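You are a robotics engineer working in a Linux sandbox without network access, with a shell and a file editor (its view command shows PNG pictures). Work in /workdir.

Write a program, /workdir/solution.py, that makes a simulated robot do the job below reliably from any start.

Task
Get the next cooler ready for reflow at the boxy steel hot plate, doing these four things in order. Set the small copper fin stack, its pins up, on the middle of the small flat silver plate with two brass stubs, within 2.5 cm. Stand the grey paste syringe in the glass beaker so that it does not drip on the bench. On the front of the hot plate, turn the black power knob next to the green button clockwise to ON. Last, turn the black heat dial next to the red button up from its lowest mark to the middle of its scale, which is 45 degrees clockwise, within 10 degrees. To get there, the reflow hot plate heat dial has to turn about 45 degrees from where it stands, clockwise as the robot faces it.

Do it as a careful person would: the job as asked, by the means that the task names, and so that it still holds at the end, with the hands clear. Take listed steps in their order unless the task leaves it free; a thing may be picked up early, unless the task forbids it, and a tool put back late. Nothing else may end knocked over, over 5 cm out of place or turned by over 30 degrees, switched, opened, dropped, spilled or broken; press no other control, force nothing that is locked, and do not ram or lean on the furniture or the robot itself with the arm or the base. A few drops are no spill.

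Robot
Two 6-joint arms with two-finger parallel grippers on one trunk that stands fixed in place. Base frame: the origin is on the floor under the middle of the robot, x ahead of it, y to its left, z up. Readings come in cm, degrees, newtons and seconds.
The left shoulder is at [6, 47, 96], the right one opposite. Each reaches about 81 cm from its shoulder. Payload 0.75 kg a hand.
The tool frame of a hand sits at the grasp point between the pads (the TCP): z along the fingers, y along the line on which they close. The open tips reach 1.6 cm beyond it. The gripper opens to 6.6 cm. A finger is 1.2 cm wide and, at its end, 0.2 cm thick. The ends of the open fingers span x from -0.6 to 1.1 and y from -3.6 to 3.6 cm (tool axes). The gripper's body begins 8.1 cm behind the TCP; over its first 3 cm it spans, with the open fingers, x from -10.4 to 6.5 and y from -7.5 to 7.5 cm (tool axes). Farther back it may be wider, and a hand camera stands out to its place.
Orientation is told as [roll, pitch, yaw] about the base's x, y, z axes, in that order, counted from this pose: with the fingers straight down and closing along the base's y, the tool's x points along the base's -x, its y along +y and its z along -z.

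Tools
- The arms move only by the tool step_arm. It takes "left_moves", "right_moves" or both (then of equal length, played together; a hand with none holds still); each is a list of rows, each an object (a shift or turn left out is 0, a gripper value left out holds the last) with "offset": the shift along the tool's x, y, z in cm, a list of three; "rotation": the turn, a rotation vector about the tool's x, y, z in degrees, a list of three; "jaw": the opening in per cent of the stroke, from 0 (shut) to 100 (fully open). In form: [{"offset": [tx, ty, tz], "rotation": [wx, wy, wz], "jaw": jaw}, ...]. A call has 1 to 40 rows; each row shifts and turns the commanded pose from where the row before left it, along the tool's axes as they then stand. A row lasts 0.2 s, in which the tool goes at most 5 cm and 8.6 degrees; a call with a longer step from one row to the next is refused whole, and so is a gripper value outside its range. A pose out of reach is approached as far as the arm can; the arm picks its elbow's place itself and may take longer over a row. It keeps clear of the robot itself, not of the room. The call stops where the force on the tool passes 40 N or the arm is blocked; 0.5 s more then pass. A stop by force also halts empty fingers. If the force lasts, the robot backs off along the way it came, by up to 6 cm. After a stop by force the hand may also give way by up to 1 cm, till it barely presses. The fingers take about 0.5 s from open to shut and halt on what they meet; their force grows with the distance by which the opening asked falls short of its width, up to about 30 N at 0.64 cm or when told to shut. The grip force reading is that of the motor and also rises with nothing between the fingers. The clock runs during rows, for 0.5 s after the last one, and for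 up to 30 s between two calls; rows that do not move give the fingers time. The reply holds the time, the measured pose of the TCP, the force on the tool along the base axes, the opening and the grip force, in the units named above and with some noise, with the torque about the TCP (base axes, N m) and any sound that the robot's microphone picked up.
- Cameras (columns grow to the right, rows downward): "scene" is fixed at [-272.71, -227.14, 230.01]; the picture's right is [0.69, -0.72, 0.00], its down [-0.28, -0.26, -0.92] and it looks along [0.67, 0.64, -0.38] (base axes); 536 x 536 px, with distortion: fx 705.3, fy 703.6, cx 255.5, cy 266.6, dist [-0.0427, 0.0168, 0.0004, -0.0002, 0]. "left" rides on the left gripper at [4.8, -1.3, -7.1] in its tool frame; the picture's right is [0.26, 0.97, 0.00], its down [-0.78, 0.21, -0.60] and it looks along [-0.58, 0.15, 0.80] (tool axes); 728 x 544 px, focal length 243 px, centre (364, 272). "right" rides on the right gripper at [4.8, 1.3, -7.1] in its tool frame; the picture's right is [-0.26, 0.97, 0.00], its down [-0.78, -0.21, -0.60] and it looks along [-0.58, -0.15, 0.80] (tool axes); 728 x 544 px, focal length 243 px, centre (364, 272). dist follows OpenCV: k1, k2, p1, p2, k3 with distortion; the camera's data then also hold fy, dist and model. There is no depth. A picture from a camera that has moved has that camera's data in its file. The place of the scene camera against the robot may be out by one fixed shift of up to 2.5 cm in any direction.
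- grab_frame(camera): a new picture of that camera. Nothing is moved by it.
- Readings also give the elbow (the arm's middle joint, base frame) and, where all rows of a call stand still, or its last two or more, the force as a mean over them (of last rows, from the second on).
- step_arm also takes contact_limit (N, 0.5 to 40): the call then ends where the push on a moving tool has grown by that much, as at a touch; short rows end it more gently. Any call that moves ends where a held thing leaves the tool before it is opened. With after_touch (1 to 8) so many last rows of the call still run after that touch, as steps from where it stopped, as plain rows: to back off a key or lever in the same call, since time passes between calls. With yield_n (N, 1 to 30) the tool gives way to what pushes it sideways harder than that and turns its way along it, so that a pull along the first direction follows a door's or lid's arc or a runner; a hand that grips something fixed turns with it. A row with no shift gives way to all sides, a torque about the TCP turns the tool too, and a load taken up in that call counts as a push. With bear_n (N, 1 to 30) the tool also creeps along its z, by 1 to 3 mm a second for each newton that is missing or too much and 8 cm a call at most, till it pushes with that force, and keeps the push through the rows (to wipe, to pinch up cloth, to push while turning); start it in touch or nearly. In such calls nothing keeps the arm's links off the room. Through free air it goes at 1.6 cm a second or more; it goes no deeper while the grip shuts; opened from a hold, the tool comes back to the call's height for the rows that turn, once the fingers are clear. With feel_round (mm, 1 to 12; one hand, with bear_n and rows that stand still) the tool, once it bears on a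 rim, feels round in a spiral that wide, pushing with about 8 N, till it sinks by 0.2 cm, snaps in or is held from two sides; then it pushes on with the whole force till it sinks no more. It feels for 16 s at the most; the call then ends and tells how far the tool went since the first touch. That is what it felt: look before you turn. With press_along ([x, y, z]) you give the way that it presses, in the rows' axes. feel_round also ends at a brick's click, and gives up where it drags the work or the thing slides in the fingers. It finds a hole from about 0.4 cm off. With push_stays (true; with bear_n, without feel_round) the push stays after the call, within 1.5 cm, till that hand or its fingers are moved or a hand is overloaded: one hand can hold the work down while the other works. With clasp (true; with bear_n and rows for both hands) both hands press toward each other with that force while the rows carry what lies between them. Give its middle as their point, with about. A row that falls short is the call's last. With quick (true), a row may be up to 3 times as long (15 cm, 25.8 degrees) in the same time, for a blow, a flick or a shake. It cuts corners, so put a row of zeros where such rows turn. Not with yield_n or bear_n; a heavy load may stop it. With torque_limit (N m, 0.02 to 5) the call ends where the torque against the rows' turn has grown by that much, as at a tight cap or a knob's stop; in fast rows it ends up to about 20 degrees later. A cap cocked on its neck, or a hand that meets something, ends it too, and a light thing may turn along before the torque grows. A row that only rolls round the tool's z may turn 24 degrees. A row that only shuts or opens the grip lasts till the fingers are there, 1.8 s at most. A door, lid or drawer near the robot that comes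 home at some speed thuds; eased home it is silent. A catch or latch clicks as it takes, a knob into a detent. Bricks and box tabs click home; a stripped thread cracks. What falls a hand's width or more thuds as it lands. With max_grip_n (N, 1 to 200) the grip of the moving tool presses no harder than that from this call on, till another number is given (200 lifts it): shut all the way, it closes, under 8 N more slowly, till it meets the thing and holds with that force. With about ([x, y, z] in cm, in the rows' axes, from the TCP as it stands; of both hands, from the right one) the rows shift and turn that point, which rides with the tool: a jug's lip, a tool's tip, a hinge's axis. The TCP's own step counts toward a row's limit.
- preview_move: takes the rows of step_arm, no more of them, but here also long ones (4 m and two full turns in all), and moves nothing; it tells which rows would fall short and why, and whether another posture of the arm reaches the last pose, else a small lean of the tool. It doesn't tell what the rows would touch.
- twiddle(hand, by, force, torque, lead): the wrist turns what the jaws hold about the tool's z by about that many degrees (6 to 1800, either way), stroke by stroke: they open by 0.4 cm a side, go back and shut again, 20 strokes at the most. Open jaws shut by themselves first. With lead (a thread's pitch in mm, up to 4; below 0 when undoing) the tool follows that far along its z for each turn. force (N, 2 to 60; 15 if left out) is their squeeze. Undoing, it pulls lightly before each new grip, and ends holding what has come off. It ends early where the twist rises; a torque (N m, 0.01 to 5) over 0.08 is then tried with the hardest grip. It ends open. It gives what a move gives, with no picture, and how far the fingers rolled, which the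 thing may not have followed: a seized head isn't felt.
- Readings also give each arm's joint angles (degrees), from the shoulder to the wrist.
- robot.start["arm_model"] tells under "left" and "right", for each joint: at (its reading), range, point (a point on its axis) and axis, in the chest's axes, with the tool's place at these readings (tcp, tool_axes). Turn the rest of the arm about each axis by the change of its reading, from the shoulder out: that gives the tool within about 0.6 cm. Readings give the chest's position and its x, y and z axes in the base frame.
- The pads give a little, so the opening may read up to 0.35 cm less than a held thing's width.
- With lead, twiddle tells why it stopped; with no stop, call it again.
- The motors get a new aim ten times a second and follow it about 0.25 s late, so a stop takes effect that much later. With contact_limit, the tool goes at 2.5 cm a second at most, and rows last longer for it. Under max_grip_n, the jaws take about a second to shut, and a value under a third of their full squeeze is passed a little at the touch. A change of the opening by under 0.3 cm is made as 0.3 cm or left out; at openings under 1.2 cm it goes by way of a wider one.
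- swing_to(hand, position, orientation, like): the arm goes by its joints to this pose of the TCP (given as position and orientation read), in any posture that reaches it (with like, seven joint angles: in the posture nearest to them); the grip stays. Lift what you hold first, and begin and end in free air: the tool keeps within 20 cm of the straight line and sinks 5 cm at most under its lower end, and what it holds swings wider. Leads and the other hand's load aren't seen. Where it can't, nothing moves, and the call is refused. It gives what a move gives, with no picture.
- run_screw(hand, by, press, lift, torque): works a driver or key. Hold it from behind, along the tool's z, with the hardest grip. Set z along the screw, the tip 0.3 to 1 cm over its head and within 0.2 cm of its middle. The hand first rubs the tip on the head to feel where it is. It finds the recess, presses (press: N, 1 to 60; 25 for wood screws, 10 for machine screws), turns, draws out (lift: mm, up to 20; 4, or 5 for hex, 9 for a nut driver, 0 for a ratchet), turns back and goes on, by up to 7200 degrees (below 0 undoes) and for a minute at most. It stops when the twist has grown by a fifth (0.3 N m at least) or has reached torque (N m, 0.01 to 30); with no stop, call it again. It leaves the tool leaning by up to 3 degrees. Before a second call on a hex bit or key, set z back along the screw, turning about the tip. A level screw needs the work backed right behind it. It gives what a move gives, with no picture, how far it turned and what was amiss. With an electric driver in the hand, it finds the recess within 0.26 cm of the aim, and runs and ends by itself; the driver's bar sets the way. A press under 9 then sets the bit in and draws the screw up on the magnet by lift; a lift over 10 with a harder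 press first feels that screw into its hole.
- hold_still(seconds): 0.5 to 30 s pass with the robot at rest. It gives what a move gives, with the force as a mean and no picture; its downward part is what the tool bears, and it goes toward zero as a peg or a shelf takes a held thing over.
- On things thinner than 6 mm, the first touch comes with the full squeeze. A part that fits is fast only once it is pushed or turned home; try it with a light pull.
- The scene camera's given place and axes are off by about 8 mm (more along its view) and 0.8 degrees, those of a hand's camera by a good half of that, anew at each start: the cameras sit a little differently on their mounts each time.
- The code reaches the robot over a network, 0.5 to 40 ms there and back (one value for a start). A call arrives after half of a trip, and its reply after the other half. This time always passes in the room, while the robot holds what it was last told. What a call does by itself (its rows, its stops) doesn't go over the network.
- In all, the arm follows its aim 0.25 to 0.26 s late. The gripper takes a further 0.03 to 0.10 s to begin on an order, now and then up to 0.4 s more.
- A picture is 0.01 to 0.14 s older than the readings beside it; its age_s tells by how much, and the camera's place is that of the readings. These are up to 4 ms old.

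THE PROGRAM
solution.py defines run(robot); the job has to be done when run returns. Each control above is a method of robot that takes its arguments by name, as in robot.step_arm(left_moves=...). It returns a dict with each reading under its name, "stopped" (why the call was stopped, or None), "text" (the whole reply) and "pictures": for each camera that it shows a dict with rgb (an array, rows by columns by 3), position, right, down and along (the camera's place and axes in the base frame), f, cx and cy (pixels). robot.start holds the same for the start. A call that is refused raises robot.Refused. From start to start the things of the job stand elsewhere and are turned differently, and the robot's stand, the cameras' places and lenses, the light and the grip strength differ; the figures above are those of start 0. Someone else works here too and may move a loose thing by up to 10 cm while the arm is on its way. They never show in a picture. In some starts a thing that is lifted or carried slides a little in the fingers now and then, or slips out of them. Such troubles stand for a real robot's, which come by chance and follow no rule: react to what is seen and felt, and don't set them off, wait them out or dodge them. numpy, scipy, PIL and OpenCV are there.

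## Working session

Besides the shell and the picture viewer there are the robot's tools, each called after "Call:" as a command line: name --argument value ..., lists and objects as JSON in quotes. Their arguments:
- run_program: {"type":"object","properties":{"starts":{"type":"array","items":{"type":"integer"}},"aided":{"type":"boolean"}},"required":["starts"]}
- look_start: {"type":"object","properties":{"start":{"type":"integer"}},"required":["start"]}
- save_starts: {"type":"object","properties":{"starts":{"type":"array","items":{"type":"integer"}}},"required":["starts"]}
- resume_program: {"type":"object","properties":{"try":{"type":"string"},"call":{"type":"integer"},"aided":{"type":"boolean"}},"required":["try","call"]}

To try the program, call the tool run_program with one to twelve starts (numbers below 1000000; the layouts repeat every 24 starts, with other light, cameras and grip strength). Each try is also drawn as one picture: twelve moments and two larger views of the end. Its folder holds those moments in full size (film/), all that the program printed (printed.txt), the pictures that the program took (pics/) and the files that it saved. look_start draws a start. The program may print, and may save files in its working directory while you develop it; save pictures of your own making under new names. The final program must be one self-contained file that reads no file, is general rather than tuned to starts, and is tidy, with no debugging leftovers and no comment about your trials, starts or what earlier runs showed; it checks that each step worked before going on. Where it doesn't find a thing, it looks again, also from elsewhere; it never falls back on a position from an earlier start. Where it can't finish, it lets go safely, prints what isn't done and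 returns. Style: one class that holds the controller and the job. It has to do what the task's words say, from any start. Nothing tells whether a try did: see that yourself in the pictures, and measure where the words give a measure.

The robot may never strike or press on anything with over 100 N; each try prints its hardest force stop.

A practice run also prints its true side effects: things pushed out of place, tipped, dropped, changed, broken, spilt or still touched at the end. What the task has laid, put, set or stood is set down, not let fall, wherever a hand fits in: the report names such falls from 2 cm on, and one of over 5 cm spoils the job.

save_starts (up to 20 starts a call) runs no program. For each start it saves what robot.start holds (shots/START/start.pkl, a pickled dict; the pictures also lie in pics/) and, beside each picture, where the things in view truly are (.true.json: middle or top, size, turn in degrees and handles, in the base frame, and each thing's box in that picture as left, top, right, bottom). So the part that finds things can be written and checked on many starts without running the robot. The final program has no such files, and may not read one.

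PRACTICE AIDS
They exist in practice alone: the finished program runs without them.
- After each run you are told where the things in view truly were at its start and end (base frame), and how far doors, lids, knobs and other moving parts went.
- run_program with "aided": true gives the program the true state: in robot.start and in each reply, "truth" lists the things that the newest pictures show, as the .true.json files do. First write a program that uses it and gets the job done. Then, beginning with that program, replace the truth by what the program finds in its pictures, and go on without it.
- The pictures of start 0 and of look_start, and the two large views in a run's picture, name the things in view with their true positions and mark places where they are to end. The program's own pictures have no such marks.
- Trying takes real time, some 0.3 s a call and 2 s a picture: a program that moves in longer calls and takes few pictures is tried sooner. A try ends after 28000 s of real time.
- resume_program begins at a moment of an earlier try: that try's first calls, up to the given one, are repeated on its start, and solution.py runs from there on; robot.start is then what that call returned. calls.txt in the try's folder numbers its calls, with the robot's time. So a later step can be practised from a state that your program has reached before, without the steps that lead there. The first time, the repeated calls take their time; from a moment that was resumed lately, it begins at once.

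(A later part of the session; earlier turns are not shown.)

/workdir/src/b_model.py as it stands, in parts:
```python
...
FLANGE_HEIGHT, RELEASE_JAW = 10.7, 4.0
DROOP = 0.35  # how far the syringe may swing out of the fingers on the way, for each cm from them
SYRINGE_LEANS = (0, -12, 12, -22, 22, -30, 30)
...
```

```bash
cd /workdir && sed -i 's/^DROOP = 0.35/DROOP = 0.25/' src/b_model.py && ./build.sh && awk 'length>120' solution.py | wc -l; grep -c "last_" solution.py; cp solution.py tmp/final_v4.py; rm -rf tmp/src_v4; cp -r src tmp/src_v4; cat src/a_head.py src/b_model.py
```

```text
 1584  9786 82173 /workdir/solution.py
0
0
"""Gets a cooler ready for reflow with two arms and their hand cameras.

Lengths are in cm, angles in degrees, poses are 4 x 4 matrices. The job is planned in the bench
frame: its origin lies on the bench under the middle of the hot plate's front panel, x runs into
the panel, y to the left and z up. The place of a loose thing is (x, y, yaw, z, roll, pitch).
"""
from contextlib import suppress
from functools import cache, partial
from itertools import combinations_with_replacement, product, takewhile
from types import SimpleNamespace

import cv2
import numpy as np
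from scipy import fft
from scipy.optimize import least_squares
from scipy.spatial.transform import Rotation

X, Y, Z = range(3)
inv = np.linalg.inv
norm = np.linalg.norm


def shift(x=0.0, y=0.0, z=0.0):
    pose = np.tile(np.eye(4), np.broadcast(x, y, z).shape + (1, 1))
    pose[..., X, 3], pose[..., Y, 3], pose[..., Z, 3] = x, y, z
    return pose


def turn(axis, degrees):
    angle = np.radians(degrees)
    i, j = (axis + 1) % 3, (axis + 2) % 3
    pose = np.tile(np.eye(4), np.shape(angle) + (1, 1))
    pose[..., i, i] = pose[..., j, j] = np.cos(angle)
    pose[..., j, i], pose[..., i, j] = np.sin(angle), -np.sin(angle)
    return pose


def about(point, rotation):
    return shift(*point) @ rotation @ shift(*-point)


def screw(vector):
    """The pose for a shift and a rotation vector."""
    pose = shift(*vector[:3])
    pose[:3, :3] = Rotation.from_rotvec(vector[3:], degrees=True).as_matrix()
    return pose


def unscrew(pose):
    return np.r_[pose[:3, 3], Rotation.from_matrix(pose[:3, :3]).as_rotvec(degrees=True)]


def lying(x, y, yaw, z=0.0, roll=0.0, pitch=0.0):
    """The pose for a place."""
    return shift(x, y, z) @ turn(X, roll) @ turn(Y, pitch) @ turn(Z, yaw)


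def carry(pose, points):
    return np.asarray(points) @ np.swapaxes(pose[..., :3, :3], -1, -2) + pose[..., None, :3, 3]


def grid(*axes):
    return np.array(list(product(*axes)), float)


def disc(axis, level, size, centre=(0.0, 0.0), count=20):
    angle = np.linspace(0, 2 * np.pi, count, endpoint=False)
    return np.insert(size * np.c_[np.cos(angle), np.sin(angle)] + centre, axis, level, axis=1)


def arc(y, x):
    return np.degrees(np.arctan2(y, x))


def wrap(angle, period=360.0):
    return (angle + period / 2) % period - period / 2


def excess(values):
    return np.maximum(values, 0.0)


# The arms.
SIDE = {"left": 1, "right": -1}
OTHER = {"left": "right", "right": "left"}
SHOULDER = {hand: np.array([6.0, 47.0 * side, 96.0]) for hand, side in SIDE.items()}
UPPER_ARM, ELBOW_SET, FOREARM, HAND = 30.0, 5.96, 30.0, 19.97
JOINT_LOW = np.array([-120.0, -95.0, 31.0, -165.0, 14.0, -165.0])
JOINT_HIGH = np.array([120.0, 66.0, 165.0, 165.0, 120.0, 165.0])
DOWN = turn(Y, 180.0)
STROKE, TIP = 6.6, 1.6

# The shoulder gives so many degrees per N cm, and sags so many per cm of the arm's radius. To rise or to sink,
# its command has to lead by a fixed part and by a part that grows with the radius.
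SHOULDER_GIVE, SAG = 0.0037, 0.022
SHOULDER_LEAD, LEAD_PER_CM = np.array([-0.2, 0.35]), np.array([-0.045, -0.013])

# How far the six joint readings and the shift and turn of a hand camera's mount may be out.
ARM_DOUBT = np.array([1.2, 1.2, 1.5, 3.0, 2.5, 3.0, 0.45, 0.45, 0.45, 0.3, 0.3, 0.3])


def links(hand, joints):
    """The frames of wrist and tool in the base frame."""
    q, sign = np.moveaxis(joints, -1, 0), -SIDE[hand]
    elbow = shift(*SHOULDER[hand]) @ turn(Z, sign * q[0]) @ turn(Y, q[1]) @ shift(ELBOW_SET, 0, UPPER_ARM)
    wrist = elbow @ turn(Y, q[2]) @ shift(z=FOREARM) @ turn(Z, sign * q[3])
    return wrist, wrist @ turn(Y, q[4]) @ turn(Z, sign * q[5]) @ shift(z=HAND)


def joint_room(joints):
    return np.minimum(joints - JOINT_LOW, JOINT_HIGH - joints).min(axis=-1)


def radius(hand, joints):
    return norm((links(hand, joints)[1][:3, 3] - SHOULDER[hand])[:2])


def hops(hand, path):
    """The tool's shift and turn from each set of joint angles to the next."""
    poses = links(hand, path)[1]
    return np.array([unscrew(hop) for hop in inv(poses[:-1]) @ poses[1:]])


def row(hop):
    return {"offset": hop[:3].tolist(), "rotation": hop[3:].tolist()}


def joints_for(hand, pose):
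    """The joint angles for a tool pose in the base frame; past its reach the arm is straight."""
    x, y, z = np.moveaxis(pose[..., :3, 3] - HAND * pose[..., :3, Z] - SHOULDER[hand], -1, 0)
    upper, crook = np.hypot(UPPER_ARM, ELBOW_SET), arc(ELBOW_SET, UPPER_ARM)
    cosine = (x * x + y * y + z * z - upper ** 2 - FOREARM ** 2) / (2 * upper * FOREARM)
    bend = np.arccos(np.clip(cosine, -1, 1))
    lean = arc(np.hypot(x, y), z) - arc(FOREARM * np.sin(bend), upper + FOREARM * np.cos(bend)) - crook
    elbow, sign = np.degrees(bend) + crook, -SIDE[hand]
    rest = turn(Y, -lean - elbow) @ turn(Z, -arc(y, x)) @ pose
    return np.stack([sign * arc(y, x), lean, elbow, sign * arc(rest[..., 1, 2], rest[..., 0, 2]),
                     np.degrees(np.arccos(np.clip(rest[..., 2, 2], -1, 1))),
                     sign * arc(rest[..., 2, 1], -rest[..., 2, 0])], axis=-1)


HOME = {hand: joints_for(hand, shift(28.0, SHOULDER[hand][Y], 117.0) @ DOWN) for hand in SIDE}


def part(points, channel="grey", inside=1, grain=0.1):
    """A convex piece of an outline, true to within its grain; inside it is lighter (1), darker (-1) or either (0)."""
    return SimpleNamespace(points=np.vstack(points), channel=channel, inside=inside, grain=grain)


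# The hot plate.
GREEN, RED = np.array([-0.75, 2.23, 4.8]), np.array([-0.75, -3.4, 4.8])
BUTTON_WIDTH = 2.3
KNOBS = {"power knob": np.array([0.0, 9.8, 4.67]), "heat dial": np.array([0.0, -10.8, 5.85])}
HOT_PLATE = [
    part([grid([0.0], [-1.8, 8.78], [8.14, 10.81])], inside=-1, grain=0.0),
    part([grid([0.09], [-14.3, 14.3], [1.5, 11.62])], grain=0.0),
    part([grid([2.14], [-13.0, 13.05], [14.87]), grid([26.0], [-13.0, 13.05], [15.08])], inside=0, grain=0.0),
]
SKIRT = [part([disc(X, 0.0, 1.83, count=32), disc(X, -0.8, 1.46, count=32)], inside=-1, grain=0.04)]
POINTER = [part([grid([-2.47], [-0.15, 0.15], [0.26, 1.52])], grain=0.04)]

# What the arms keep off, each a pose and the half sizes of a box that stands on it.
FIXTURES = [
    (shift(13.5), (13.5, 15.0, 6.4)),  # the hot plate's housing
    (shift(14.1), (12.0, 13.0, 7.5)),  # its top
    (shift(-0.5, -0.6, 3.5), (0.5, 4.1, 1.3)),  # its buttons
    (shift(17.0, 4.0, 34.0), (9.0, 12.0, 10.0)),  # the fume nozzle over it
    (shift(22.0, 60.0), (16.0, 24.0, 20.0)),  # the fume extractor
]
TRUNK = shift(-11.0), (30.0, 70.0, 46.5)  # the robot's own stand, in the base frame
FRONT = -30.0  # the x of the bench's front edge


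def block(half_length, half_width, bottom, top, middle=0.0):
    return grid([middle - half_length, middle + half_length], [-half_width, half_width], [bottom, top])


def shell(xs, ys, zs):
    """Points about 1.6 cm apart on the faces of a box."""
    points = grid(*(np.linspace(low, high, int((high - low) / 1.8) + 2) for low, high in (xs, ys, zs)))
    return points[((points == points.min(axis=0)) | (points == points.max(axis=0))).any(axis=1)]


def turned(sizes, count=20):
    """Circles round the lying syringe's axis, with some radius at each x."""
    return [disc(X, x, size, (0.0, BARREL), count) for x, size in sizes.items()]


def upright(x, y, azimuth):
    """The place of a syringe that stands on its nozzle, with the side that it is gripped from toward some azimuth."""
    return np.r_[[x, y] - BARREL * turn(Z, azimuth)[:2, X], 90.0, SYRINGE_END, -90.0, 90.0 - azimuth]


def is_upright(pose):
    return pose[Z, X] < -0.9


def patch(x0, x1, y0, y1):
    return grid(np.arange(x0, x1 + 0.01, 0.1), np.arange(y0, y1 + 0.01, 0.1))


def surround(x0, x1, half_width, gap):
    """The inside of a rectangle, followed by a strip beyond each of its sides."""
    w = half_width
    return [patch(x0, x1, -w, w), patch(x0, x1, w + gap, w + gap + 0.7), patch(x0, x1, -w - gap - 0.7, -w - gap),
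            patch(x1 + gap, x1 + gap + 0.7, -w, w), patch(x0 - gap - 0.7, x0 - gap, -w, w)]


# The loose things. Each is spotted by its patches at some level, and counts as found once the share `proof` of its
# outline is met. One that is carried has a width, an opening for the jaws, a tilt that it may take, and a skin.
STACK, PLATE, SYRINGE, BEAKER, FLANGE = "fin stack", "cold plate", "syringe", "beaker", "flange of the upright syringe"
STACK_HEIGHT, PLATE_HEIGHT, BARREL, SYRINGE_END, RIM, RIM_HEIGHT = 2.3, 1.4, 0.9, 5.3, 3.5, 9.45
THINGS = {
    STACK: SimpleNamespace(
        parts=[part([block(4.0, 3.0, 0.0, 0.3)], "copper"), part([block(3.5, 2.5, 0.3, STACK_HEIGHT)], "copper")],
        level=1.0, patches=surround(-3.7, 3.7, 2.7, 0.8), period=180.0, proof=0.5,
        width=5.0, jaw=STROKE, sway=21.0, skin=shell((-4.0, 4.0), (-3.0, 3.0), (0.0, STACK_HEIGHT))),
    PLATE: SimpleNamespace(
        parts=[part([block(5.0, 3.5, PLATE_HEIGHT, PLATE_HEIGHT)])],
        level=PLATE_HEIGHT, patches=surround(-4.7, 4.7, 3.2, 0.7), period=180.0, proof=0.62),
    SYRINGE: SimpleNamespace(
        parts=[part(turned({-5.0: BARREL, 3.0: BARREL, 3.8: 0.25})), part([block(0.15, 1.5, 0.0, 1.8, -5.15)]),
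               part(turned({3.8: 0.2, 5.3: 0.2}))],
        level=1.0, patches=surround(-5.0, 3.4, 0.5, 0.8)[:3] + [patch(4.0, 5.3, 0.7, 1.3), patch(-6.8, -6.0, -1, 1)],
        period=360.0, proof=0.62, width=2 * BARREL, jaw=3.6, sway=54.0,
        skin=np.vstack(turned({-5.3: 1.5, **dict.fromkeys(np.linspace(-5.0, 3.0, 6), BARREL), 5.3: 0.2}, 8))),
    BEAKER: SimpleNamespace(
        parts=[part([disc(Z, RIM_HEIGHT, RIM + 0.12, count=32)], "lines")],
        level=RIM_HEIGHT, patches=[disc(Z, 0, size, count=200)[:, :2] for size in (RIM, RIM - 0.7, RIM + 0.7)],
        period=0.01, proof=0.48),
    FLANGE: SimpleNamespace(
        parts=[part([block(1.72, BARREL, 2 * SYRINGE_END - 0.3, 2 * SYRINGE_END)])],
        level=2 * SYRINGE_END, patches=surround(-1.45, 1.45, 0.6, 0.7), period=180.0),
}
UNCOVERED = 0.75  # the share of the plate's outline that shows with the stack on it
BULK = {STACK: (4.0, 3.0, STACK_HEIGHT / 2), PLATE: (5.5, 3.5, PLATE_HEIGHT / 2), SYRINGE: (5.3, 1.2, BARREL)}
CELL = 0.25
MAP_X, MAP_Y = np.arange(-36.0, 12.0, CELL), np.arange(-48.0, 48.0, CELL)
MAP = np.dstack(np.meshgrid(MAP_X, MAP_Y, [0.0], indexing="ij"))
OFF_LIMITS = (MAP[..., X] > -1.0) & (abs(MAP[..., Y]) < 16.0) | (MAP[..., X] < FRONT) | (abs(MAP[..., Y]) > 40.0)

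# A finger, with y counted from its pad: its outline toward the camera, and its hull.
FINGER_EDGE = np.array([[-1.79, 0.43, -2.95], [-0.18, 0.0, 1.58], [0.82, 0.03, 1.64], [1.19, 1.11, -0.45]])
FINGER = np.vstack([grid([-0.2, 0.85], [0.0, 0.2], [TIP]), grid([-1.1, 1.3], [0.2, 1.25], [-1.0]),
                    grid([-2.0, 1.9], [0.5, 2.1], [-3.5]), grid([-2.4, 2.9], [0.7, 2.5], [-5.2])])
KNUCKLE = grid([-2.4, 2.9], [0.0, 2.6], [-4.6, -7.0])


def fingers(points, width):
    return [(points + [0, width / 2, 0]) * [1, side, 1] for side in (1, -1)]


def finger_distance(points, width):
    """About how far points in the tool frame lie from the fingers."""
    x, y, z = points[..., X], abs(points[..., Y]) - width / 2, points[..., Z]
    low, high = FINGER[-4::-4], FINGER[::-4]
    x0, y0, x1, y1 = (np.interp(z, edge[:, Z], edge[:, axis]) for edge in (low, high) for axis in (X, Y))
    return np.max([x0 - x, x - x1, y0 - y, y - y1, z - TIP], axis=0)


TIPS, PADS = shift(0.33, 0.0, TIP), shift(0.33, 0.0, TIP - 0.8)
FINGER_SKIN = np.vstack([FINGER[:12] + share * (FINGER[4:] - FINGER[:12]) for share in (0.0, 0.33, 0.67)]
                        + [FINGER[12:], grid([-1.8, 2.0], [0.0, 2.5], [-6.8])])
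BODY = np.vstack([shell((-1.5, 1.5), (-7.5, 7.5), (-9.3, -7.6)), shell((-3.6, 3.2), (-3.5, 3.5), (-13.0, -8.5)),
                  shell((-11.3, -6.3), (-2.3, 2.3), (-14.3, -9.3)), shell((4.0, 6.5), (-2.5, 2.5), (-9.5, -7.2))])


def box_distance(points, pose, half):
    """How far points are from a box of some half sizes that stands on a pose."""
    into = inv(pose @ shift(z=half[Z]))
    beyond = abs(into[:3, :3] @ points.reshape(-1, 3).T + into[:3, 3:]) - np.c_[list(half)]
    return (norm(excess(beyond), axis=0) + np.minimum(beyond.max(axis=0), 0)).reshape(points.shape[:-1])


def pointing(azimuth, tilt, roll=0.0):
    """The tool turned so that it points by tilt from straight down toward azimuth, its camera underneath."""
    return turn(Z, azimuth) @ turn(Y, -np.asarray(tilt)) @ DOWN @ turn(Z, roll)


# Grasps. A hand comes up to each along its fingers, from RUN_UP away.
RUN_UP = 6.0
FLANGE_HEIGHT, RELEASE_JAW = 10.7, 4.0
DROOP = 0.25  # how far the syringe may swing out of the fingers on the way, for each cm from them
SYRINGE_LEANS = (0, -12, 12, -22, 22, -30, 30)


def stack_grasps():
    """Grasps across the fins in the stack's frame, and what each costs for being slanted or off the middle."""
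    flip, tilt, along = grid((0, 180), (-12, 0, 12, 24, 34, 44), (0.0, -1.0, -2.0)).T
    tips = shift(along, 0.0, 0.7 + 0.5 * abs(np.sin(np.radians(tilt))))
    return SimpleNamespace(poses=turn(Z, flip) @ tips @ pointing(0.0, tilt) @ inv(TIPS),
                           costs=((tilt / 40) ** 2 + along ** 2) / 2)


def syringe_grasps():
    """Grasps across the barrel, best just below the flange. Each is a hold that leans about the barrel's axis."""
    flip, slant, spare, lean = grid((1, -1), np.arange(-20, 41, 10), (0.0, 1.2, 3.2, 5.2), SYRINGE_LEANS).T
    along = np.minimum(-4.15 + spare + 1.6 * np.tan(np.radians(excess(slant + 19))), 2.2)
    holds = shift(along) @ pointing(90 + 90 * flip, -flip * slant) @ inv(TIPS)
    leaning = turn(X, lean) @ holds
    tips = carry(leaning, np.vstack(fingers(FINGER, THINGS[SYRINGE].jaw)))
    depths = shift(z=(tips[..., Z].min(axis=1) + BARREL) / -leaning[:, Z, Z])
    return SimpleNamespace(poses=shift(z=BARREL) @ leaning @ depths, holds=holds @ depths, near_flange=spare < 2.0,
                           costs=(slant / 40) ** 2 + (lean / 16) ** 2 + np.minimum(spare, 1.0))


GRASPS = {STACK: stack_grasps(), SYRINGE: syringe_grasps()}
KNOB_JAW = 4.0


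def knob_holds():
    """Holds on the pointer's half of a knob's blade, in the blade's frame, and what each costs for being askew."""
    skew, tilt, roll = grid(np.arange(-30, 31, 7.5), (15, 20, 25, 30, 40, 50, 60, 70, 80), (0, 180)).T
    depth = 0.5 + 0.5 * np.cos(np.radians(tilt))
    holds = shift(-1.8, 0.0, 0.8) @ pointing(skew, tilt, roll) @ inv(TIPS) @ shift(z=depth)
    front = carry(holds, np.vstack(fingers(FINGER[:4], 0.6 * KNOB_JAW)))[..., X].max(axis=1)
    return shift(np.minimum(-1.3 - front, 0.0)) @ holds, (skew / 15) ** 2 + ((tilt - 65) / 35) ** 2 + roll / 180


KNOB_HOLDS, KNOB_HOLD_COSTS = knob_holds()


def blade(pivot, angle):
    """The frame of a knob's blade, z along its pointer, when it is turned by some angle from its lowest mark."""
    return shift(*pivot) @ turn(X, np.asarray(angle) - 45.0)


def knob_pushes(pivot, angles, attitudes):
    """For each angle and attitude, the pose in which the shut fingertips lie behind the pointer's end of the blade."""
    turns = turn(X, 45.0 - angles)[:, None] @ attitudes
    outline = np.linspace(FINGER[:4], FINGER[4:8], 14).reshape(-1, 3)
    x, y, z = np.moveaxis(carry(turns, np.vstack(fingers(outline, 0.0))), -1, 0)
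    depth = -1.25 - x.max(axis=-1)
    beside = x + depth[..., None] > -2.3
    rise = 0.7 - np.where(beside, z, np.inf).min(axis=-1)
    side = 0.4 - np.where(beside & (z + rise[..., None] < 1.55), y, np.inf).min(axis=-1)
    return blade(pivot, angles)[:, None] @ shift(depth, side, rise) @ turns


# Pictures.
def sample(image, pixels):
    pixels = pixels.astype(np.float32)
    return cv2.remap(image, pixels[..., 0], pixels[..., 1], cv2.INTER_LINEAR)


def seek_edge(image, free, pixels, normals, reach, inside):
    """How far along each normal the best edge lies, and how strong it is (-1 where it is hidden)."""
    steps = np.arange(-reach - 1.5, reach + 1.6, 0.5)
    track = pixels[:, None] + steps[:, None] * normals[:, None]
    profile = sample(image, track)
    slope = profile[:, :-4] - profile[:, 4:]
    slope = slope * inside if inside else abs(slope)
    best = slope[:, 1:-1].argmax(axis=1) + 1
    before, peak, after = (slope[np.arange(len(best)), best + i] for i in (-1, 0, 1))
    seen = sample(free, track).min(axis=1) > 0.99
    offset = steps[best + 2] + 0.25 * np.clip((before - after) / np.minimum(before - 2 * peak + after, -1e-6), -1, 1)
    return offset, np.where(seen, excess(peak) * (peak >= np.maximum(before, after)), -1.0)


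def soften(errors):
    """Residuals whose squares make a Cauchy loss."""
    return np.sign(errors) * np.sqrt(np.log1p(errors ** 2))
```

Call:
run_program --starts '[144,145,146,147,148,149,150,151]'

```text
start 144: the program ran to its end; ended at 410 s after 258 calls; force stops 0; side effects: none; picture: runs/041_start144/film.png
truly, at the start (base frame, cm): pasted fin stack middle [64.3, -15.5, 86.1], turned -70.0 degrees; dull cold plate middle [60.7, 8.8, 85.7], turned 129.0 degrees; paste syringe middle [50.8, -8.1, 85.9], turned -162.0 degrees; glass beaker middle [45.6, -28.1, 89.7], turned 90.0 degrees; force stand middle [-138.1, -27.8, 97.5], turned -90.0 degrees; reflow hot plate power switch middle [66.8, -5.2, 89.8], turned to 0.0 degrees (shut 0.0, open 90.0); reflow hot plate heat dial middle [66.8, -25.8, 91.0], turned to 0.0 degrees (shut 0.0, open 90.0); new filter cartridge middle [55.0, 42.0, 87.0], turned -87.0 degrees; fume extractor filter door middle [73.2, 39.5, 100.6], turned to 0.0 degrees (shut 0.0, open 110.0); unbrazed chamber middle [54.1, 68.5, 85.2], turned -85.0 degrees; fume extractor power switch middle [72.8, 46.0, 91.0], turned to 0.0 degrees (shut 0.0, open 90.0); reflow hot plate stop button middle [67.3, -18.4, 89.8], slid to -0.0 (shut 0.0, open 0.4); reflow hot plate start button middle [67.3, -12.8, 89.8], slid to -0.0 (shut 0.0, open 0.4)
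truly, at the end (base frame, cm): pasted fin stack middle [61.1, 8.0, 87.5], turned -50.0 degrees; dull cold plate middle [60.7, 8.8, 85.7], turned 130.0 degrees; paste syringe middle [44.8, -28.1, 90.7], turned 40.0 degrees; glass beaker middle [45.6, -28.1, 89.7], turned 90.0 degrees; force stand middle [-138.1, -27.8, 97.5], turned -90.0 degrees; reflow hot plate power switch middle [66.8, -5.2, 89.8], turned to 90.0 degrees (shut 0.0, open 90.0); reflow hot plate heat dial middle [66.8, -25.8, 91.0], turned to 44.4 degrees (shut 0.0, open 90.0); new filter cartridge middle [55.0, 42.0, 87.0], turned -87.0 degrees; contact thermometer middle [60.9, -38.6, 86.2], turned 70.0 degrees
truly, parts that move: reflow hot plate power switch turns from 0 (shut) to 90 (open) degrees: 0 at the start, 0 to 90 on the way, 90 at the end; reflow hot plate heat dial turns from 0 (shut) to 90 (open) degrees: 0 at the start, 0 to 44.4 on the way, 44.4 at the end; fume extractor filter door turns from 0 (shut) to 110 (open) degrees: 0 at the start, 0 to 0 on the way, 0 at the end; fume extractor power switch turns from 0 (shut) to 90 (open) degrees: 0 at the start, 0 to 0 on the way, 0 at the end; reflow hot plate stop button slides from 0 (shut) to 4 (open) mm: -0 at the start, -0 to -0 on the way, -0 at the end; reflow hot plate start button slides from 0 (shut) to 4 (open) mm: -0 at the start, -0 to -0 on the way, -0 at the end; soldering bench solder drawer slides from 0 (shut) to 384 (open) mm: 0 at the start, 0 to 0 on the way, 0 at the end; fume extractor fan turns from 0 (shut) to 360 (open) degrees: 0 at the start, 0 to 0 on the way, 0 at the end

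start 145: the program ran to its end; ended at 377 s after 215 calls; force stops 0; side effects: none; picture: runs/041_start145/film.png
truly, at the start (base frame, cm): pasted fin stack middle [58.9, -9.0, 86.1], turned -33.0 degrees; dull cold plate middle [49.2, 14.0, 85.7], turned 54.0 degrees; paste syringe middle [45.2, -16.8, 85.9], turned 10.0 degrees; glass beaker middle [45.0, -23.9, 89.7], turned 90.0 degrees; force stand middle [-138.1, -17.8, 97.5], turned -90.0 degrees; reflow hot plate power switch middle [66.8, 4.8, 89.8], turned to 0.0 degrees (shut 0.0, open 90.0); reflow hot plate heat dial middle [66.8, -15.8, 91.0], turned to 0.0 degrees (shut 0.0, open 90.0); contact thermometer middle [52.5, -36.3, 86.2], turned 70.0 degrees
truly, at the end (base frame, cm): pasted fin stack middle [48.8, 13.3, 87.5], turned -109.0 degrees; dull cold plate middle [49.2, 14.0, 85.7], turned 54.0 degrees; glass beaker middle [45.0, -23.9, 89.7], turned 90.0 degrees; force stand middle [-138.1, -17.8, 97.5], turned -90.0 degrees; reflow hot plate power switch middle [66.8, 4.8, 89.8], turned to 90.0 degrees (shut 0.0, open 90.0); reflow hot plate heat dial middle [66.8, -15.8, 91.0], turned to 46.4 degrees (shut 0.0, open 90.0); contact thermometer middle [52.5, -36.3, 86.2], turned 70.0 degrees; new filter cartridge middle [55.0, 52.0, 87.0], turned -87.0 degrees
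truly, parts that move: reflow hot plate power switch turns from 0 (shut) to 90 (open) degrees: 0 at the start, 0 to 90 on the way, 90 at the end; reflow hot plate heat dial turns from 0 (shut) to 90 (open) degrees: 0 at the start, 0 to 46.4 on the way, 46.4 at the end; reflow hot plate start button slides from 0 (shut) to 4 (open) mm: -0 at the start, -0 to -0 on the way, -0 at the end; reflow hot plate stop button slides from 0 (shut) to 4 (open) mm: -0 at the start, -0 to -0 on the way, -0 at the end; fume extractor filter door turns from 0 (shut) to 110 (open) degrees: 0 at the start, 0 to 0 on the way, 0 at the end; soldering bench solder drawer slides from 0 (shut) to 384 (open) mm: 0 at the start, 0 to 0 on the way, 0 at the end

start 146: the program ran to its end; ended at 379 s after 232 calls; force stops 0; side effects: none; picture: runs/041_start146/film.png
truly, at the start (base frame, cm): pasted fin stack middle [47.8, -26.6, 86.1], turned -170.0 degrees; dull cold plate middle [43.2, 5.6, 85.7], turned -73.0 degrees; paste syringe middle [35.6, -12.7, 85.9], turned 141.0 degrees; glass beaker middle [35.0, -29.7, 89.7], turned 90.0 degrees; reflow hot plate power switch middle [56.8, -5.2, 89.8], turned to 0.0 degrees (shut 0.0, open 90.0); reflow hot plate heat dial middle [56.8, -25.8, 91.0], turned to 0.0 degrees (shut 0.0, open 90.0); new filter cartridge middle [45.0, 42.0, 87.0], turned -87.0 degrees; fume extractor filter door middle [63.2, 39.5, 100.6], turned to 0.0 degrees (shut 0.0, open 110.0); reflow hot plate stop button middle [57.4, -18.4, 89.8], slid to -0.0 (shut 0.0, open 0.4); reflow hot plate start button middle [57.4, -12.7, 89.8], slid to -0.0 (shut 0.0, open 0.4); unbrazed chamber middle [44.1, 68.5, 85.2], turned -85.0 degrees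; contact thermometer middle [42.5, -42.1, 86.2], turned 70.0 degrees; fume extractor power switch middle [62.8, 46.0, 91.0], turned to 0.0 degrees (shut 0.0, open 90.0)
truly, at the end (base frame, cm): pasted fin stack middle [43.2, 6.4, 87.5], turned -88.0 degrees; dull cold plate middle [43.2, 5.6, 85.7], turned -73.0 degrees; paste syringe middle [35.1, -29.4, 90.7], turned 124.0 degrees; glass beaker middle [35.0, -29.7, 89.7], turned 90.0 degrees; reflow hot plate power switch middle [56.8, -5.2, 89.8], turned to 90.0 degrees (shut 0.0, open 90.0); reflow hot plate heat dial middle [56.8, -25.8, 91.0], turned to 45.4 degrees (shut 0.0, open 90.0); contact thermometer middle [42.5, -42.1, 86.2], turned 70.0 degrees; new filter cartridge middle [45.0, 42.0, 87.0], turned -87.0 degrees; fume extractor filter door middle [63.2, 39.5, 100.6], turned to 0.0 degrees (shut 0.0, open 110.0); unbrazed chamber middle [44.1, 68.5, 85.2], turned -85.0 degrees; fume extractor power switch middle [62.8, 46.0, 91.0], turned to 0.0 degrees (shut 0.0, open 90.0)
truly, parts that move: reflow hot plate power switch turns from 0 (shut) to 90 (open) degrees: 0 at the start, 0 to 90 on the way, 90 at the end; reflow hot plate heat dial turns from 0 (shut) to 90 (open) degrees: 0 at the start, 0 to 45.5 on the way, 45.4 at the end; fume extractor filter door turns from 0 (shut) to 110 (open) degrees: 0 at the start, 0 to 0 on the way, 0 at the end; reflow hot plate stop button slides from 0 (shut) to 4 (open) mm: -0 at the start, -0 to -0 on the way, -0 at the end; reflow hot plate start button slides from 0 (shut) to 4 (open) mm: -0 at the start, -0 to -0 on the way, -0 at the end; fume extractor power switch turns from 0 (shut) to 90 (open) degrees: 0 at the start, 0 to 0 on the way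, 0 at the end; soldering bench solder drawer slides from 0 (shut) to 384 (open) mm: 0 at the start, 0 to 0 on the way, 0 at the end; soldering bench fins drawer slides from 0 (shut) to 384 (open) mm: 0 at the start, 0 to 0 on the way, 0 at the end

start 147: the program ran to its end; ended at 335 s after 176 calls; force stops 0; side effects: none; picture: runs/041_start147/film.png
truly, at the start (base frame, cm): pasted fin stack middle [51.8, -3.8, 86.1], turned 134.0 degrees; dull cold plate middle [44.1, 20.8, 85.7], turned 15.0 degrees; paste syringe middle [32.8, 2.9, 85.9], turned 100.0 degrees; glass beaker middle [31.4, -12.9, 89.7], turned 86.0 degrees; reflow hot plate power switch middle [56.8, 14.8, 89.8], turned to 0.0 degrees (shut 0.0, open 90.0); reflow hot plate heat dial middle [56.8, -5.8, 91.0], turned to 0.0 degrees (shut 0.0, open 90.0); reflow hot plate start button middle [57.3, 7.2, 89.8], slid to -0.0 (shut 0.0, open 0.4); contact thermometer middle [42.5, -27.1, 86.2], turned 70.0 degrees; reflow hot plate stop button middle [57.3, 1.6, 89.8], slid to -0.0 (shut 0.0, open 0.4)
truly, at the end (base frame, cm): pasted fin stack middle [43.4, 20.5, 87.5], turned -165.0 degrees; dull cold plate middle [44.1, 20.8, 85.7], turned 15.0 degrees; paste syringe middle [31.3, -13.8, 90.7], turned 75.0 degrees; glass beaker middle [31.4, -12.9, 89.7], turned 87.0 degrees; reflow hot plate power switch middle [56.8, 14.8, 89.8], turned to 90.0 degrees (shut 0.0, open 90.0); reflow hot plate heat dial middle [56.8, -5.8, 91.0], turned to 45.3 degrees (shut 0.0, open 90.0); contact thermometer middle [42.5, -27.1, 86.2], turned 70.0 degrees; new filter cartridge middle [45.0, 62.0, 87.0], turned -87.0 degrees; fume extractor filter door middle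 [63.2, 59.5, 100.6], turned to 0.0 degrees (shut 0.0, open 110.0)
truly, parts that move: reflow hot plate power switch turns from 0 (shut) to 90 (open) degrees: 0 at the start, 0 to 90 on the way, 90 at the end; reflow hot plate heat dial turns from 0 (shut) to 90 (open) degrees: 0 at the start, 0 to 45.3 on the way, 45.3 at the end; reflow hot plate start button slides from 0 (shut) to 4 (open) mm: -0 at the start, -0 to -0 on the way, -0 at the end; reflow hot plate stop button slides from 0 (shut) to 4 (open) mm: -0 at the start, -0 to -0 on the way, -0 at the end; fume extractor filter door turns from 0 (shut) to 110 (open) degrees: 0 at the start, 0 to 0 on the way, 0 at the end; soldering bench solder drawer slides from 0 (shut) to 384 (open) mm: 0 at the start, 0 to 0 on the way, 0 at the end; soldering bench fins drawer slides from 0 (shut) to 384 (open) mm: 0 at the start, 0 to 0 on the way, 0 at the end

start 148: the program ran to its end; ended at 601 s after 310 calls; force stops 4, the hardest at 40 N; side effects: none; picture: runs/041_start148/film.png
truly, at the start (base frame, cm): pasted fin stack middle [53.9, 0.1, 86.1], turned 15.0 degrees; dull cold plate middle [38.3, 13.7, 85.7], turned -132.0 degrees; paste syringe middle [37.4, -3.3, 85.9], turned -79.0 degrees; glass beaker middle [45.0, -9.6, 89.7], turned 90.0 degrees; reflow hot plate power switch middle [56.8, 14.8, 89.8], turned to 0.0 degrees (shut 0.0, open 90.0); reflow hot plate heat dial middle [56.8, -5.8, 91.0], turned to 0.0 degrees (shut 0.0, open 90.0); contact thermometer middle [42.5, -26.5, 86.2], turned 70.0 degrees; reflow hot plate stop button middle [57.3, 1.6, 89.8], slid to -0.0 (shut 0.0, open 0.4); reflow hot plate start button middle [57.3, 7.3, 89.8],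 slid to -0.0 (shut 0.0, open 0.4)
truly, at the end (base frame, cm): pasted fin stack middle [43.7, 18.1, 87.5], turned 49.0 degrees; dull cold plate middle [43.1, 17.5, 85.7], turned -131.0 degrees; paste syringe middle [45.2, -10.0, 90.7], turned 96.0 degrees; glass beaker middle [45.0, -9.6, 89.7], turned 90.0 degrees; reflow hot plate power switch middle [56.8, 14.8, 89.8], turned to 90.0 degrees (shut 0.0, open 90.0); reflow hot plate heat dial middle [56.8, -5.8, 91.0], turned to 41.4 degrees (shut 0.0, open 90.0); contact thermometer middle [42.5, -26.5, 86.2], turned 70.0 degrees; new filter cartridge middle [45.0, 62.0, 87.0], turned -87.0 degrees; fume extractor filter door middle [63.2, 59.5, 100.6], turned to 0.0 degrees (shut 0.0, open 110.0)
truly, parts that move: reflow hot plate power switch turns from 0 (shut) to 90 (open) degrees: 0 at the start, 0 to 90 on the way, 90 at the end; reflow hot plate heat dial turns from 0 (shut) to 90 (open) degrees: 0 at the start, 0 to 41.5 on the way, 41.4 at the end; reflow hot plate stop button slides from 0 (shut) to 4 (open) mm: -0 at the start, -0 to -0 on the way, -0 at the end; reflow hot plate start button slides from 0 (shut) to 4 (open) mm: -0 at the start, -0 to -0 on the way, -0 at the end; fume extractor filter door turns from 0 (shut) to 110 (open) degrees: 0 at the start, 0 to 0 on the way, 0 at the end; soldering bench solder drawer slides from 0 (shut) to 384 (open) mm: 0 at the start, 0 to 0 on the way, 0 at the end; fume extractor power switch turns from 0 (shut) to 90 (open) degrees: 0 at the start, 0 to 0 on the way, 0 at the end
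The fin stack has slipped from the left hand.
At 527 s a move was stopped in row 1 (left hand): the force on the tool passed its limit at 40 N (the readings are from after the stop); the commanded pose is now the measured one.
At 562 s a move was stopped in row 3 (right hand): the force on the tool passed its limit at 40 N (the readings are from after the stop); the commanded pose is now the measured one.
At 565 s a move was stopped in row 2 (right hand): the force on the tool passed its limit at 40 N (the readings are from after the stop); the commanded pose is now the measured one.
At 566 s a move was stopped in row 5 (right hand): the force on the tool passed its limit at 40 N (the readings are from after the stop); the commanded pose is now the measured one.

start 149: the program ran to its end; ended at 332 s after 179 calls; force stops 0; side effects: none; picture: runs/041_start149/film.png
truly, at the start (base frame, cm): pasted fin stack middle [47.8, -6.9, 86.1], turned 97.0 degrees; dull cold plate middle [48.7, 16.9, 85.7], turned 161.0 degrees; paste syringe middle [34.7, 4.1, 85.9], turned -118.0 degrees; glass beaker middle [33.9, -8.7, 89.7], turned -59.0 degrees; reflow hot plate power switch middle [56.8, 4.8, 89.8], turned to 0.0 degrees (shut 0.0, open 90.0); reflow hot plate heat dial middle [56.8, -15.8, 91.0], turned to 0.0 degrees (shut 0.0, open 90.0); reflow hot plate stop button middle [57.3, -8.4, 89.8], slid to -0.0 (shut 0.0, open 0.4); reflow hot plate start button middle [57.3, -2.8, 89.8], slid to -0.0 (shut 0.0, open 0.4); contact thermometer middle [50.8, -28.6, 86.2], turned 70.0 degrees
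truly, at the end (base frame, cm): pasted fin stack middle [49.7, 16.2, 87.5], turned 175.0 degrees; dull cold plate middle [48.7, 16.9, 85.7], turned 160.0 degrees; paste syringe middle [33.8, -9.7, 90.7], turned 62.0 degrees; glass beaker middle [33.9, -8.8, 89.7], turned -59.0 degrees; reflow hot plate power switch middle [56.8, 4.8, 89.8], turned to 90.0 degrees (shut 0.0, open 90.0); reflow hot plate heat dial middle [56.8, -15.8, 91.0], turned to 45.2 degrees (shut 0.0, open 90.0); new filter cartridge middle [45.0, 52.0, 87.0], turned -87.0 degrees; fume extractor filter door middle [63.2, 49.5, 100.6], turned to 0.0 degrees (shut 0.0, open 110.0); contact thermometer middle [50.8, -28.6, 86.2], turned 70.0 degrees; fume extractor power switch middle [62.8, 56.0, 91.0], turned to 0.0 degrees (shut 0.0, open 90.0)
truly, parts that move: reflow hot plate power switch turns from 0 (shut) to 90 (open) degrees: 0 at the start, 0 to 90 on the way, 90 at the end; reflow hot plate heat dial turns from 0 (shut) to 90 (open) degrees: 0 at the start, 0 to 45.2 on the way, 45.2 at the end; reflow hot plate stop button slides from 0 (shut) to 4 (open) mm: -0 at the start, -0 to -0 on the way, -0 at the end; reflow hot plate start button slides from 0 (shut) to 4 (open) mm: -0 at the start, -0 to -0 on the way, -0 at the end; fume extractor filter door turns from 0 (shut) to 110 (open) degrees: 0 at the start, 0 to 0 on the way, 0 at the end; fume extractor power switch turns from 0 (shut) to 90 (open) degrees: 0 at the start, 0 to 0 on the way, 0 at the end; soldering bench solder drawer slides from 0 (shut) to 384 (open) mm: 0 at the start, 0 to 0 on the way, 0 at the end

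start 150: the program ran to its end; ended at 374 s after 188 calls; force stops 0; side effects: none; picture: runs/041_start150/film.png
truly, at the start (base frame, cm): pasted fin stack middle [36.3, -2.2, 86.1], turned 90.0 degrees; dull cold plate middle [55.7, 17.4, 85.7], turned 50.0 degrees; paste syringe middle [50.8, -10.6, 85.9], turned -116.0 degrees; glass beaker middle [40.0, -15.6, 89.7], turned 90.0 degrees; reflow hot plate power switch middle [61.8, 9.8, 89.8], turned to 0.0 degrees (shut 0.0, open 90.0); reflow hot plate heat dial middle [61.8, -10.8, 91.0], turned to 0.0 degrees (shut 0.0, open 90.0); contact thermometer middle [47.5, -28.0, 86.2], turned 70.0 degrees; reflow hot plate start button middle [62.3, 2.2, 89.8], slid to -0.0 (shut 0.0, open 0.4); reflow hot plate stop button middle [62.3, -3.4, 89.8], slid to -0.0 (shut 0.0, open 0.4)
truly, at the end (base frame, cm): pasted fin stack middle [54.9, 16.7, 87.5], turned -145.0 degrees; dull cold plate middle [55.7, 17.4, 85.7], turned 50.0 degrees; paste syringe middle [39.6, -14.8, 90.7], turned -59.0 degrees; glass beaker middle [40.0, -15.5, 89.7], turned 90.0 degrees; reflow hot plate power switch middle [61.8, 9.8, 89.8], turned to 90.0 degrees (shut 0.0, open 90.0); reflow hot plate heat dial middle [61.8, -10.8, 91.0], turned to 41.5 degrees (shut 0.0, open 90.0); contact thermometer middle [47.5, -28.0, 86.2], turned 70.0 degrees; new filter cartridge middle [50.0, 57.0, 87.0], turned -87.0 degrees; fume extractor filter door middle [68.2, 54.5, 100.6], turned to 0.0 degrees (shut 0.0, open 110.0)
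truly, parts that move: reflow hot plate power switch turns from 0 (shut) to 90 (open) degrees: 0 at the start, 0 to 90 on the way, 90 at the end; reflow hot plate heat dial turns from 0 (shut) to 90 (open) degrees: 0 at the start, 0 to 41.5 on the way, 41.5 at the end; reflow hot plate start button slides from 0 (shut) to 4 (open) mm: -0 at the start, -0 to -0 on the way, -0 at the end; reflow hot plate stop button slides from 0 (shut) to 4 (open) mm: -0 at the start, -0 to -0 on the way, -0 at the end; fume extractor filter door turns from 0 (shut) to 110 (open) degrees: 0 at the start, 0 to 0 on the way, 0 at the end; soldering bench solder drawer slides from 0 (shut) to 384 (open) mm: 0 at the start, 0 to 0 on the way, 0 at the end; soldering bench fins drawer slides from 0 (shut) to 384 (open) mm: 0 at the start, 0 to 0 on the way, 0 at the end

start 151: the program ran to its end; ended at 328 s after 196 calls; force stops 0; side effects: none; picture: runs/041_start151/film.png
truly, at the start (base frame, cm): pasted fin stack middle [50.0, -5.1, 86.1], turned 11.0 degrees; dull cold plate middle [53.2, 6.7, 85.7], turned -6.0 degrees; paste syringe middle [42.9, 5.1, 85.9], turned 93.0 degrees; glass beaker middle [36.9, -17.6, 89.7], turned -88.0 degrees; reflow hot plate power switch middle [61.8, 9.8, 89.8], turned to 0.0 degrees (shut 0.0, open 90.0); reflow hot plate heat dial middle [61.8, -10.8, 91.0], turned to 0.0 degrees (shut 0.0, open 90.0); reflow hot plate start button middle [62.3, 2.2, 89.8], slid to -0.0 (shut 0.0, open 0.4); contact thermometer middle [47.5, -31.6, 86.2], turned 70.0 degrees; reflow hot plate stop button middle [62.3, -3.4, 89.8], slid to -0.0 (shut 0.0, open 0.4)
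truly, at the end (base frame, cm): pasted fin stack middle [52.0, 6.9, 87.5], turned 39.0 degrees; dull cold plate middle [53.2, 6.7, 85.7], turned -5.0 degrees; paste syringe middle [36.4, -17.3, 90.7], turned -99.0 degrees; glass beaker middle [36.9, -17.6, 89.7], turned -89.0 degrees; reflow hot plate power switch middle [61.8, 9.8, 89.8], turned to 90.0 degrees (shut 0.0, open 90.0); reflow hot plate heat dial middle [61.8, -10.8, 91.0], turned to 45.2 degrees (shut 0.0, open 90.0); contact thermometer middle [47.5, -31.6, 86.2], turned 70.0 degrees; new filter cartridge middle [50.0, 57.0, 87.0], turned -87.0 degrees; fume extractor filter door middle [68.2, 54.5, 100.6], turned to 0.0 degrees (shut 0.0, open 110.0)
truly, parts that move: reflow hot plate power switch turns from 0 (shut) to 90 (open) degrees: 0 at the start, 0 to 90 on the way, 90 at the end; reflow hot plate heat dial turns from 0 (shut) to 90 (open) degrees: 0 at the start, 0 to 45.2 on the way, 45.2 at the end; reflow hot plate start button slides from 0 (shut) to 4 (open) mm: -0 at the start, -0 to -0 on the way, -0 at the end; reflow hot plate stop button slides from 0 (shut) to 4 (open) mm: -0 at the start, -0 to -0 on the way, -0 at the end; fume extractor filter door turns from 0 (shut) to 110 (open) degrees: 0 at the start, 0 to 0 on the way, 0 at the end; soldering bench solder drawer slides from 0 (shut) to 384 (open) mm: 0 at the start, 0 to 0 on the way, 0 at the end
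```

```bash
cd /workdir && cat src/h_knob.py; ls runs/041_start148 runs/041_start148/pics | head -100; tail -75 runs/041_start148/calls.txt | cut -c1-220; cat tmp/pp.py
```

```text
    # The knobs

    def twist_plan(self, name, start, end, pushing):
        """The first twist of the best series that takes a knob from one angle to another, with the series' cost.

        In a twist the jaws shut at a first angle, which brings the blade in line with them, and turn it to a
        last one. The series may end in a push, which costs so much more.
        """
        angles = np.linspace(start, end, int(abs(end - start) / 10) + 2)
        poses = (blade(self.pivots[name], angles)[:, None] @ KNOB_HOLDS).reshape(-1, 4, 4)
        twists = []
        for hand in self.hands:
            near, far = (self.rate(hand, tools, KNOB_JAW, ignore=(name,), wanted=1.0).reshape(len(angles), -1)
                         for tools in (poses, poses @ shift(z=-RUN_UP)))
            swings = abs(np.diff(self.aim_for(hand, poses).reshape(len(angles), -1, 6), axis=0)).max(axis=2)
            for first, last in combinations_with_replacement(range(len(angles)), 2):
                costs = near[first:last + 1].max(axis=0) + (far[first] + far[last]) / 4 + KNOB_HOLD_COSTS
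                costs += (swings[first:last].max(axis=0, initial=0.0) / 28) ** 4
                twists.append((costs.min() + 1.5, hand, costs.argmin(), first, last))
        onward = np.zeros(len(angles))
        for here in reversed(range(len(angles) - 1)):
            leads = abs(angles - angles[here])
            cost, hand, hold, first, last = min(
                (cost + (leads[first] / 25) ** 2 + onward[last], hand, hold, first, last)
                for cost, hand, hold, first, last in twists if first >= here and last > here and leads[first] < 39)
            onward[here] = min(cost, pushing + 1.0 + leads[-1] / 15)
        return cost, hand, KNOB_HOLDS[hold], angles[first], angles[last]

    def twist(self, name, hand, hold, first, last):
        """Grips a knob's blade and turns it; False if the fingers did not get hold of it."""
        self.travel(hand, blade(self.pivots[name], first) @ hold @ shift(z=-RUN_UP))
        self.find_pointer(name, self.observe(hand))
        pivot = self.pivots[name]
        held = self.reach_in(hand, blade(pivot, first) @ hold, KNOB_JAW)
        if held:
            self.grip(hand, 0.0)
            held = self.width(hand) > 0.5
            self.strain[hand] = np.zeros(6)
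            for _ in range(2):
                rest = -unscrew(inv(blade(pivot, last)) @ self.tool(hand) @ inv(hold))[3 + X]
                poses = about(pivot, turn(X, np.linspace(0.0, rest, int(abs(rest) / 6) + 2)[1:])) @ self.tool(hand)
                path = list(takewhile(lambda joints: abs(joints).max() < 170.0, self.follow(hand, poses)))
                if abs(rest) < 1.5 or not path or not self.drive(hand, path, 1.2):
                    break
            self.relax(hand)
            self.grip(hand, KNOB_JAW)
        self.withdraw(hand)
        return held

    def push_plan(self, name, start, end):
        """The same for pushing the blade on clockwise with a fingertip, which needs less room but is less exact."""
        azimuth, tilt, roll = grid(np.arange(-60, 61, 15), (35, 50, 65, 80), np.arange(-90, 91, 30)).T
        attitudes, first = pointing(azimuth, tilt, roll), start - 30.0
        poses = knob_pushes(self.pivots[name], np.linspace(first, end, 4), attitudes).reshape(-1, 4, 4)
        plans = []
        for hand in self.hands:
            near, far = (self.rate(hand, tools, jaw, ignore=(name,), wanted=1.0).reshape(4, -1).max(axis=0)
                         for tools, jaw in ((poses, 0.0), (poses @ shift(z=-RUN_UP), STROKE)))
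            costs = near + far / 2 + (azimuth / 45) ** 2 + ((tilt - 65) / 35) ** 2 + (roll / 120) ** 2
            costs += (end - start) / 15 if end > start else np.inf
            plans.append((costs.min(), hand, attitudes[costs.argmin()], first, end))
        return min(plans, key=lambda plan: plan[0])

    def push(self, name, hand, attitude, first, last):
        """Pushes a knob's blade round with the shut fingertips; False if they did not get behind it."""
        def poses():
            angles = np.linspace(first, last, int((last - first) / 20) + 2)
            return knob_pushes(self.pivots[name], angles, attitude)[:, 0]

        self.travel(hand, poses()[0] @ shift(z=-RUN_UP))
        self.find_pointer(name, self.observe(hand))
        behind = self.reach_in(hand, poses()[0], 0.0)
        if behind:
            for pose in poses()[1:]:
                self.strain[hand] = np.zeros(6)
                self.settle(hand, pose, 0.12, 2)
            self.relax(hand)
        self.withdraw(hand)
        return behind

    def read_knob(self, name, hand, felt):
        """The angle of a knob by its pointer, or else as it was felt."""
        views = [self.observe(hand)]
        while (angle := self.find_pointer(name, views[-1])) is None and len(views) < 4:
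            views.append(self.look(disc(X, -2.0, 2.5) + KNOBS[name], 9.0, views, tilt=65.0))
        return felt if angle is None else angle

    def turn_knob(self, name, goal, against_stop=False):
        """Turns a knob from its lowest mark to an angle. Against a stop it aims a little beyond, and may well push."""
        angle = 0.0
        beyond, pushing, low, high = (2.0, 4.0, -4.0, np.inf) if against_stop else (0.0, 20.0, -5.5, 5.5)
        for _ in range(6):
            twist = self.twist_plan(name, angle, goal + beyond, pushing)
            push = self.push_plan(name, angle, goal + 4 * beyond)
            stroke, (cost, hand, *plan) = (self.push, push) if push[0] + pushing < twist[0] else (self.twist, twist)
            self.last_cost = cost
            if not np.isfinite(cost):
                raise Trouble(f"the {name} is out of reach")
            felt = plan[-1] if stroke(name, hand, *plan) else angle
            angle = self.read_knob(name, hand, felt)
            if low < angle - goal < high:
                return
        raise Trouble(f"the {name} stays at {angle:.0f} degrees")

    # The job

    def take_stock(self):
        self.survey()
        views = list(self.views)
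        for name in (BEAKER, PLATE, STACK, SYRINGE):
            if not self.note(name, views):
                self.search(name)

    def clear_hands(self):
        """Sets down what is still held, and takes both hands away."""
        for hand in SIDE:
            with suppress(Trouble, Slip, self.robot.Refused):
                if self.held[hand] is not None:
                    self.put_down()
        for hand in SIDE:
            with suppress(Trouble, Slip, self.robot.Refused):
                self.park(hand)

    def run(self):
        steps = [("set the fin stack on the plate", self.set_stack),
                 ("stand the syringe in the beaker", self.stand_syringe),
                 ("turn the power on", lambda: self.turn_knob("power knob", 90.0, against_stop=True)),
                 ("turn the heat dial to the middle of its scale", lambda: self.turn_knob("heat dial", 45.0))]
        try:
            self.get_bearings()
            self.take_stock()
            while steps:
                self.forget_pictures()
                steps[0][1]()
                del steps[0]
        except (Trouble, self.robot.Refused) as trouble:
            print(f"Stopped: {trouble}. Not done: {'; '.join(text for text, _ in steps)}.")
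        self.clear_hands()


def run(robot):
    Job(robot).run()
runs/041_start148:
calls.txt
film
film.png
pics
printed.txt
solution.py

runs/041_start148/pics:
000_left.json
000_left.png
000_right.json
000_right.png
000_scene.json
000_scene.png
006_left.json
006_left.png
010_left.json
010_left.png
013_left.json
013_left.png
017_left.json
017_left.png
021_left.json
021_left.png
024_left.json
024_left.png
030_right.json
030_right.png
033_right.json
033_right.png
037_right.json
037_right.png
040_right.json
040_right.png
044_right.json
044_right.png
048_right.json
048_right.png
053_left.json
053_left.png
057_left.json
057_left.png
061_left.json
061_left.png
086_left.json
086_left.png
090_left.json
090_left.png
109_left.json
109_left.png
113_left.json
113_left.png
117_left.json
117_left.png
136_left.json
136_left.png
140_left.json
140_left.png
145_right.json
145_right.png
150_left.json
150_left.png
177_right.json
177_right.png
181_left.json
181_left.png
185_left.json
185_left.png
204_left.json
204_left.png
208_left.json
208_left.png
224_left.json
224_left.png
242_left.json
242_left.png
246_right.json
246_right.png
250_right.json
250_right.png
269_right.json
269_right.png
273_right.json
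273_right.png
277_right.json
277_right.png
297_right.json
297_right.png
302_left.json
302_left.png
305_left.json
305_left.png
324_left.json
324_left.png
328_right.json
328_right.png
346_right.json
346_right.png
351_left.json
236 457.5 s grab_frame
237 462.5 s step_arm
238 463.3 s step_arm
239 464.1 s step_arm
240 464.1 s grab_frame
241 466.3 s step_arm
242 467.4 s step_arm
243 468.2 s step_arm
244 468.9 s step_arm
245 469.9 s step_arm
246 470.6 s step_arm
247 471.5 s step_arm
248 472.3 s step_arm
249 473.2 s step_arm
250 475.2 s step_arm
251 476.5 s step_arm
252 477.2 s step_arm
253 478.1 s step_arm
254 479.1 s step_arm
255 480.0 s step_arm
256 481.2 s step_arm
257 484.1 s step_arm
258 484.8 s step_arm
259 484.9 s grab_frame
260 491.3 s step_arm
261 497.0 s step_arm
262 497.7 s step_arm
263 497.7 s grab_frame
264 507.5 s step_arm
265 508.2 s step_arm
266 508.2 s grab_frame
267 512.5 s step_arm
268 513.6 s step_arm
269 514.5 s step_arm
270 515.3 s step_arm
271 516.0 s step_arm
272 516.7 s step_arm
273 517.5 s step_arm
274 518.6 s step_arm
275 525.8 s step_arm
276 526.6 s step_arm
277 527.8 s step_arm
278 528.9 s step_arm
279 529.8 s step_arm
280 530.8 s step_arm
281 531.7 s step_arm
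282 532.9 s step_arm
283 533.6 s step_arm
284 533.6 s grab_frame
285 543.7 s step_arm
286 551.6 s step_arm
287 552.4 s step_arm
288 552.4 s grab_frame
289 557.2 s step_arm
290 558.2 s step_arm
291 558.9 s step_arm
292 559.9 s step_arm
293 560.8 s step_arm
294 562.3 s step_arm
295 563.4 s step_arm
296 564.6 s step_arm
297 566.1 s step_arm
298 566.8 s step_arm
299 568.8 s step_arm
300 570.0 s step_arm
301 571.0 s step_arm
302 572.0 s step_arm
303 573.2 s step_arm
304 573.9 s step_arm
305 573.9 s grab_frame
306 585.0 s step_arm
307 591.1 s step_arm
308 591.9 s step_arm
309 591.9 s grab_frame
310 601.0 s step_arm
import sys,glob,cv2,numpy as np
cols,w=int(sys.argv[1]),int(sys.argv[2]);ims=[]
for a in sys.argv[3:]:
    run,ns=a.split(':')
    for n in ns.split(','):
        f=glob.glob(f'runs/{run}/pics/{int(n):03d}_*.png')[0]
        im=cv2.resize(cv2.imread(f),(w,int(w*544/728)),interpolation=cv2.INTER_AREA); cv2.putText(im,f.split('/')[-1],(5,18),0,0.6,(0,255,255),2); ims.append(im)
while len(ims)%cols: ims.append(ims[0]*0)
cv2.imwrite('tmp/a.png',np.vstack([np.hstack(ims[i:i+cols]) for i in range(0,len(ims),cols)]))
```

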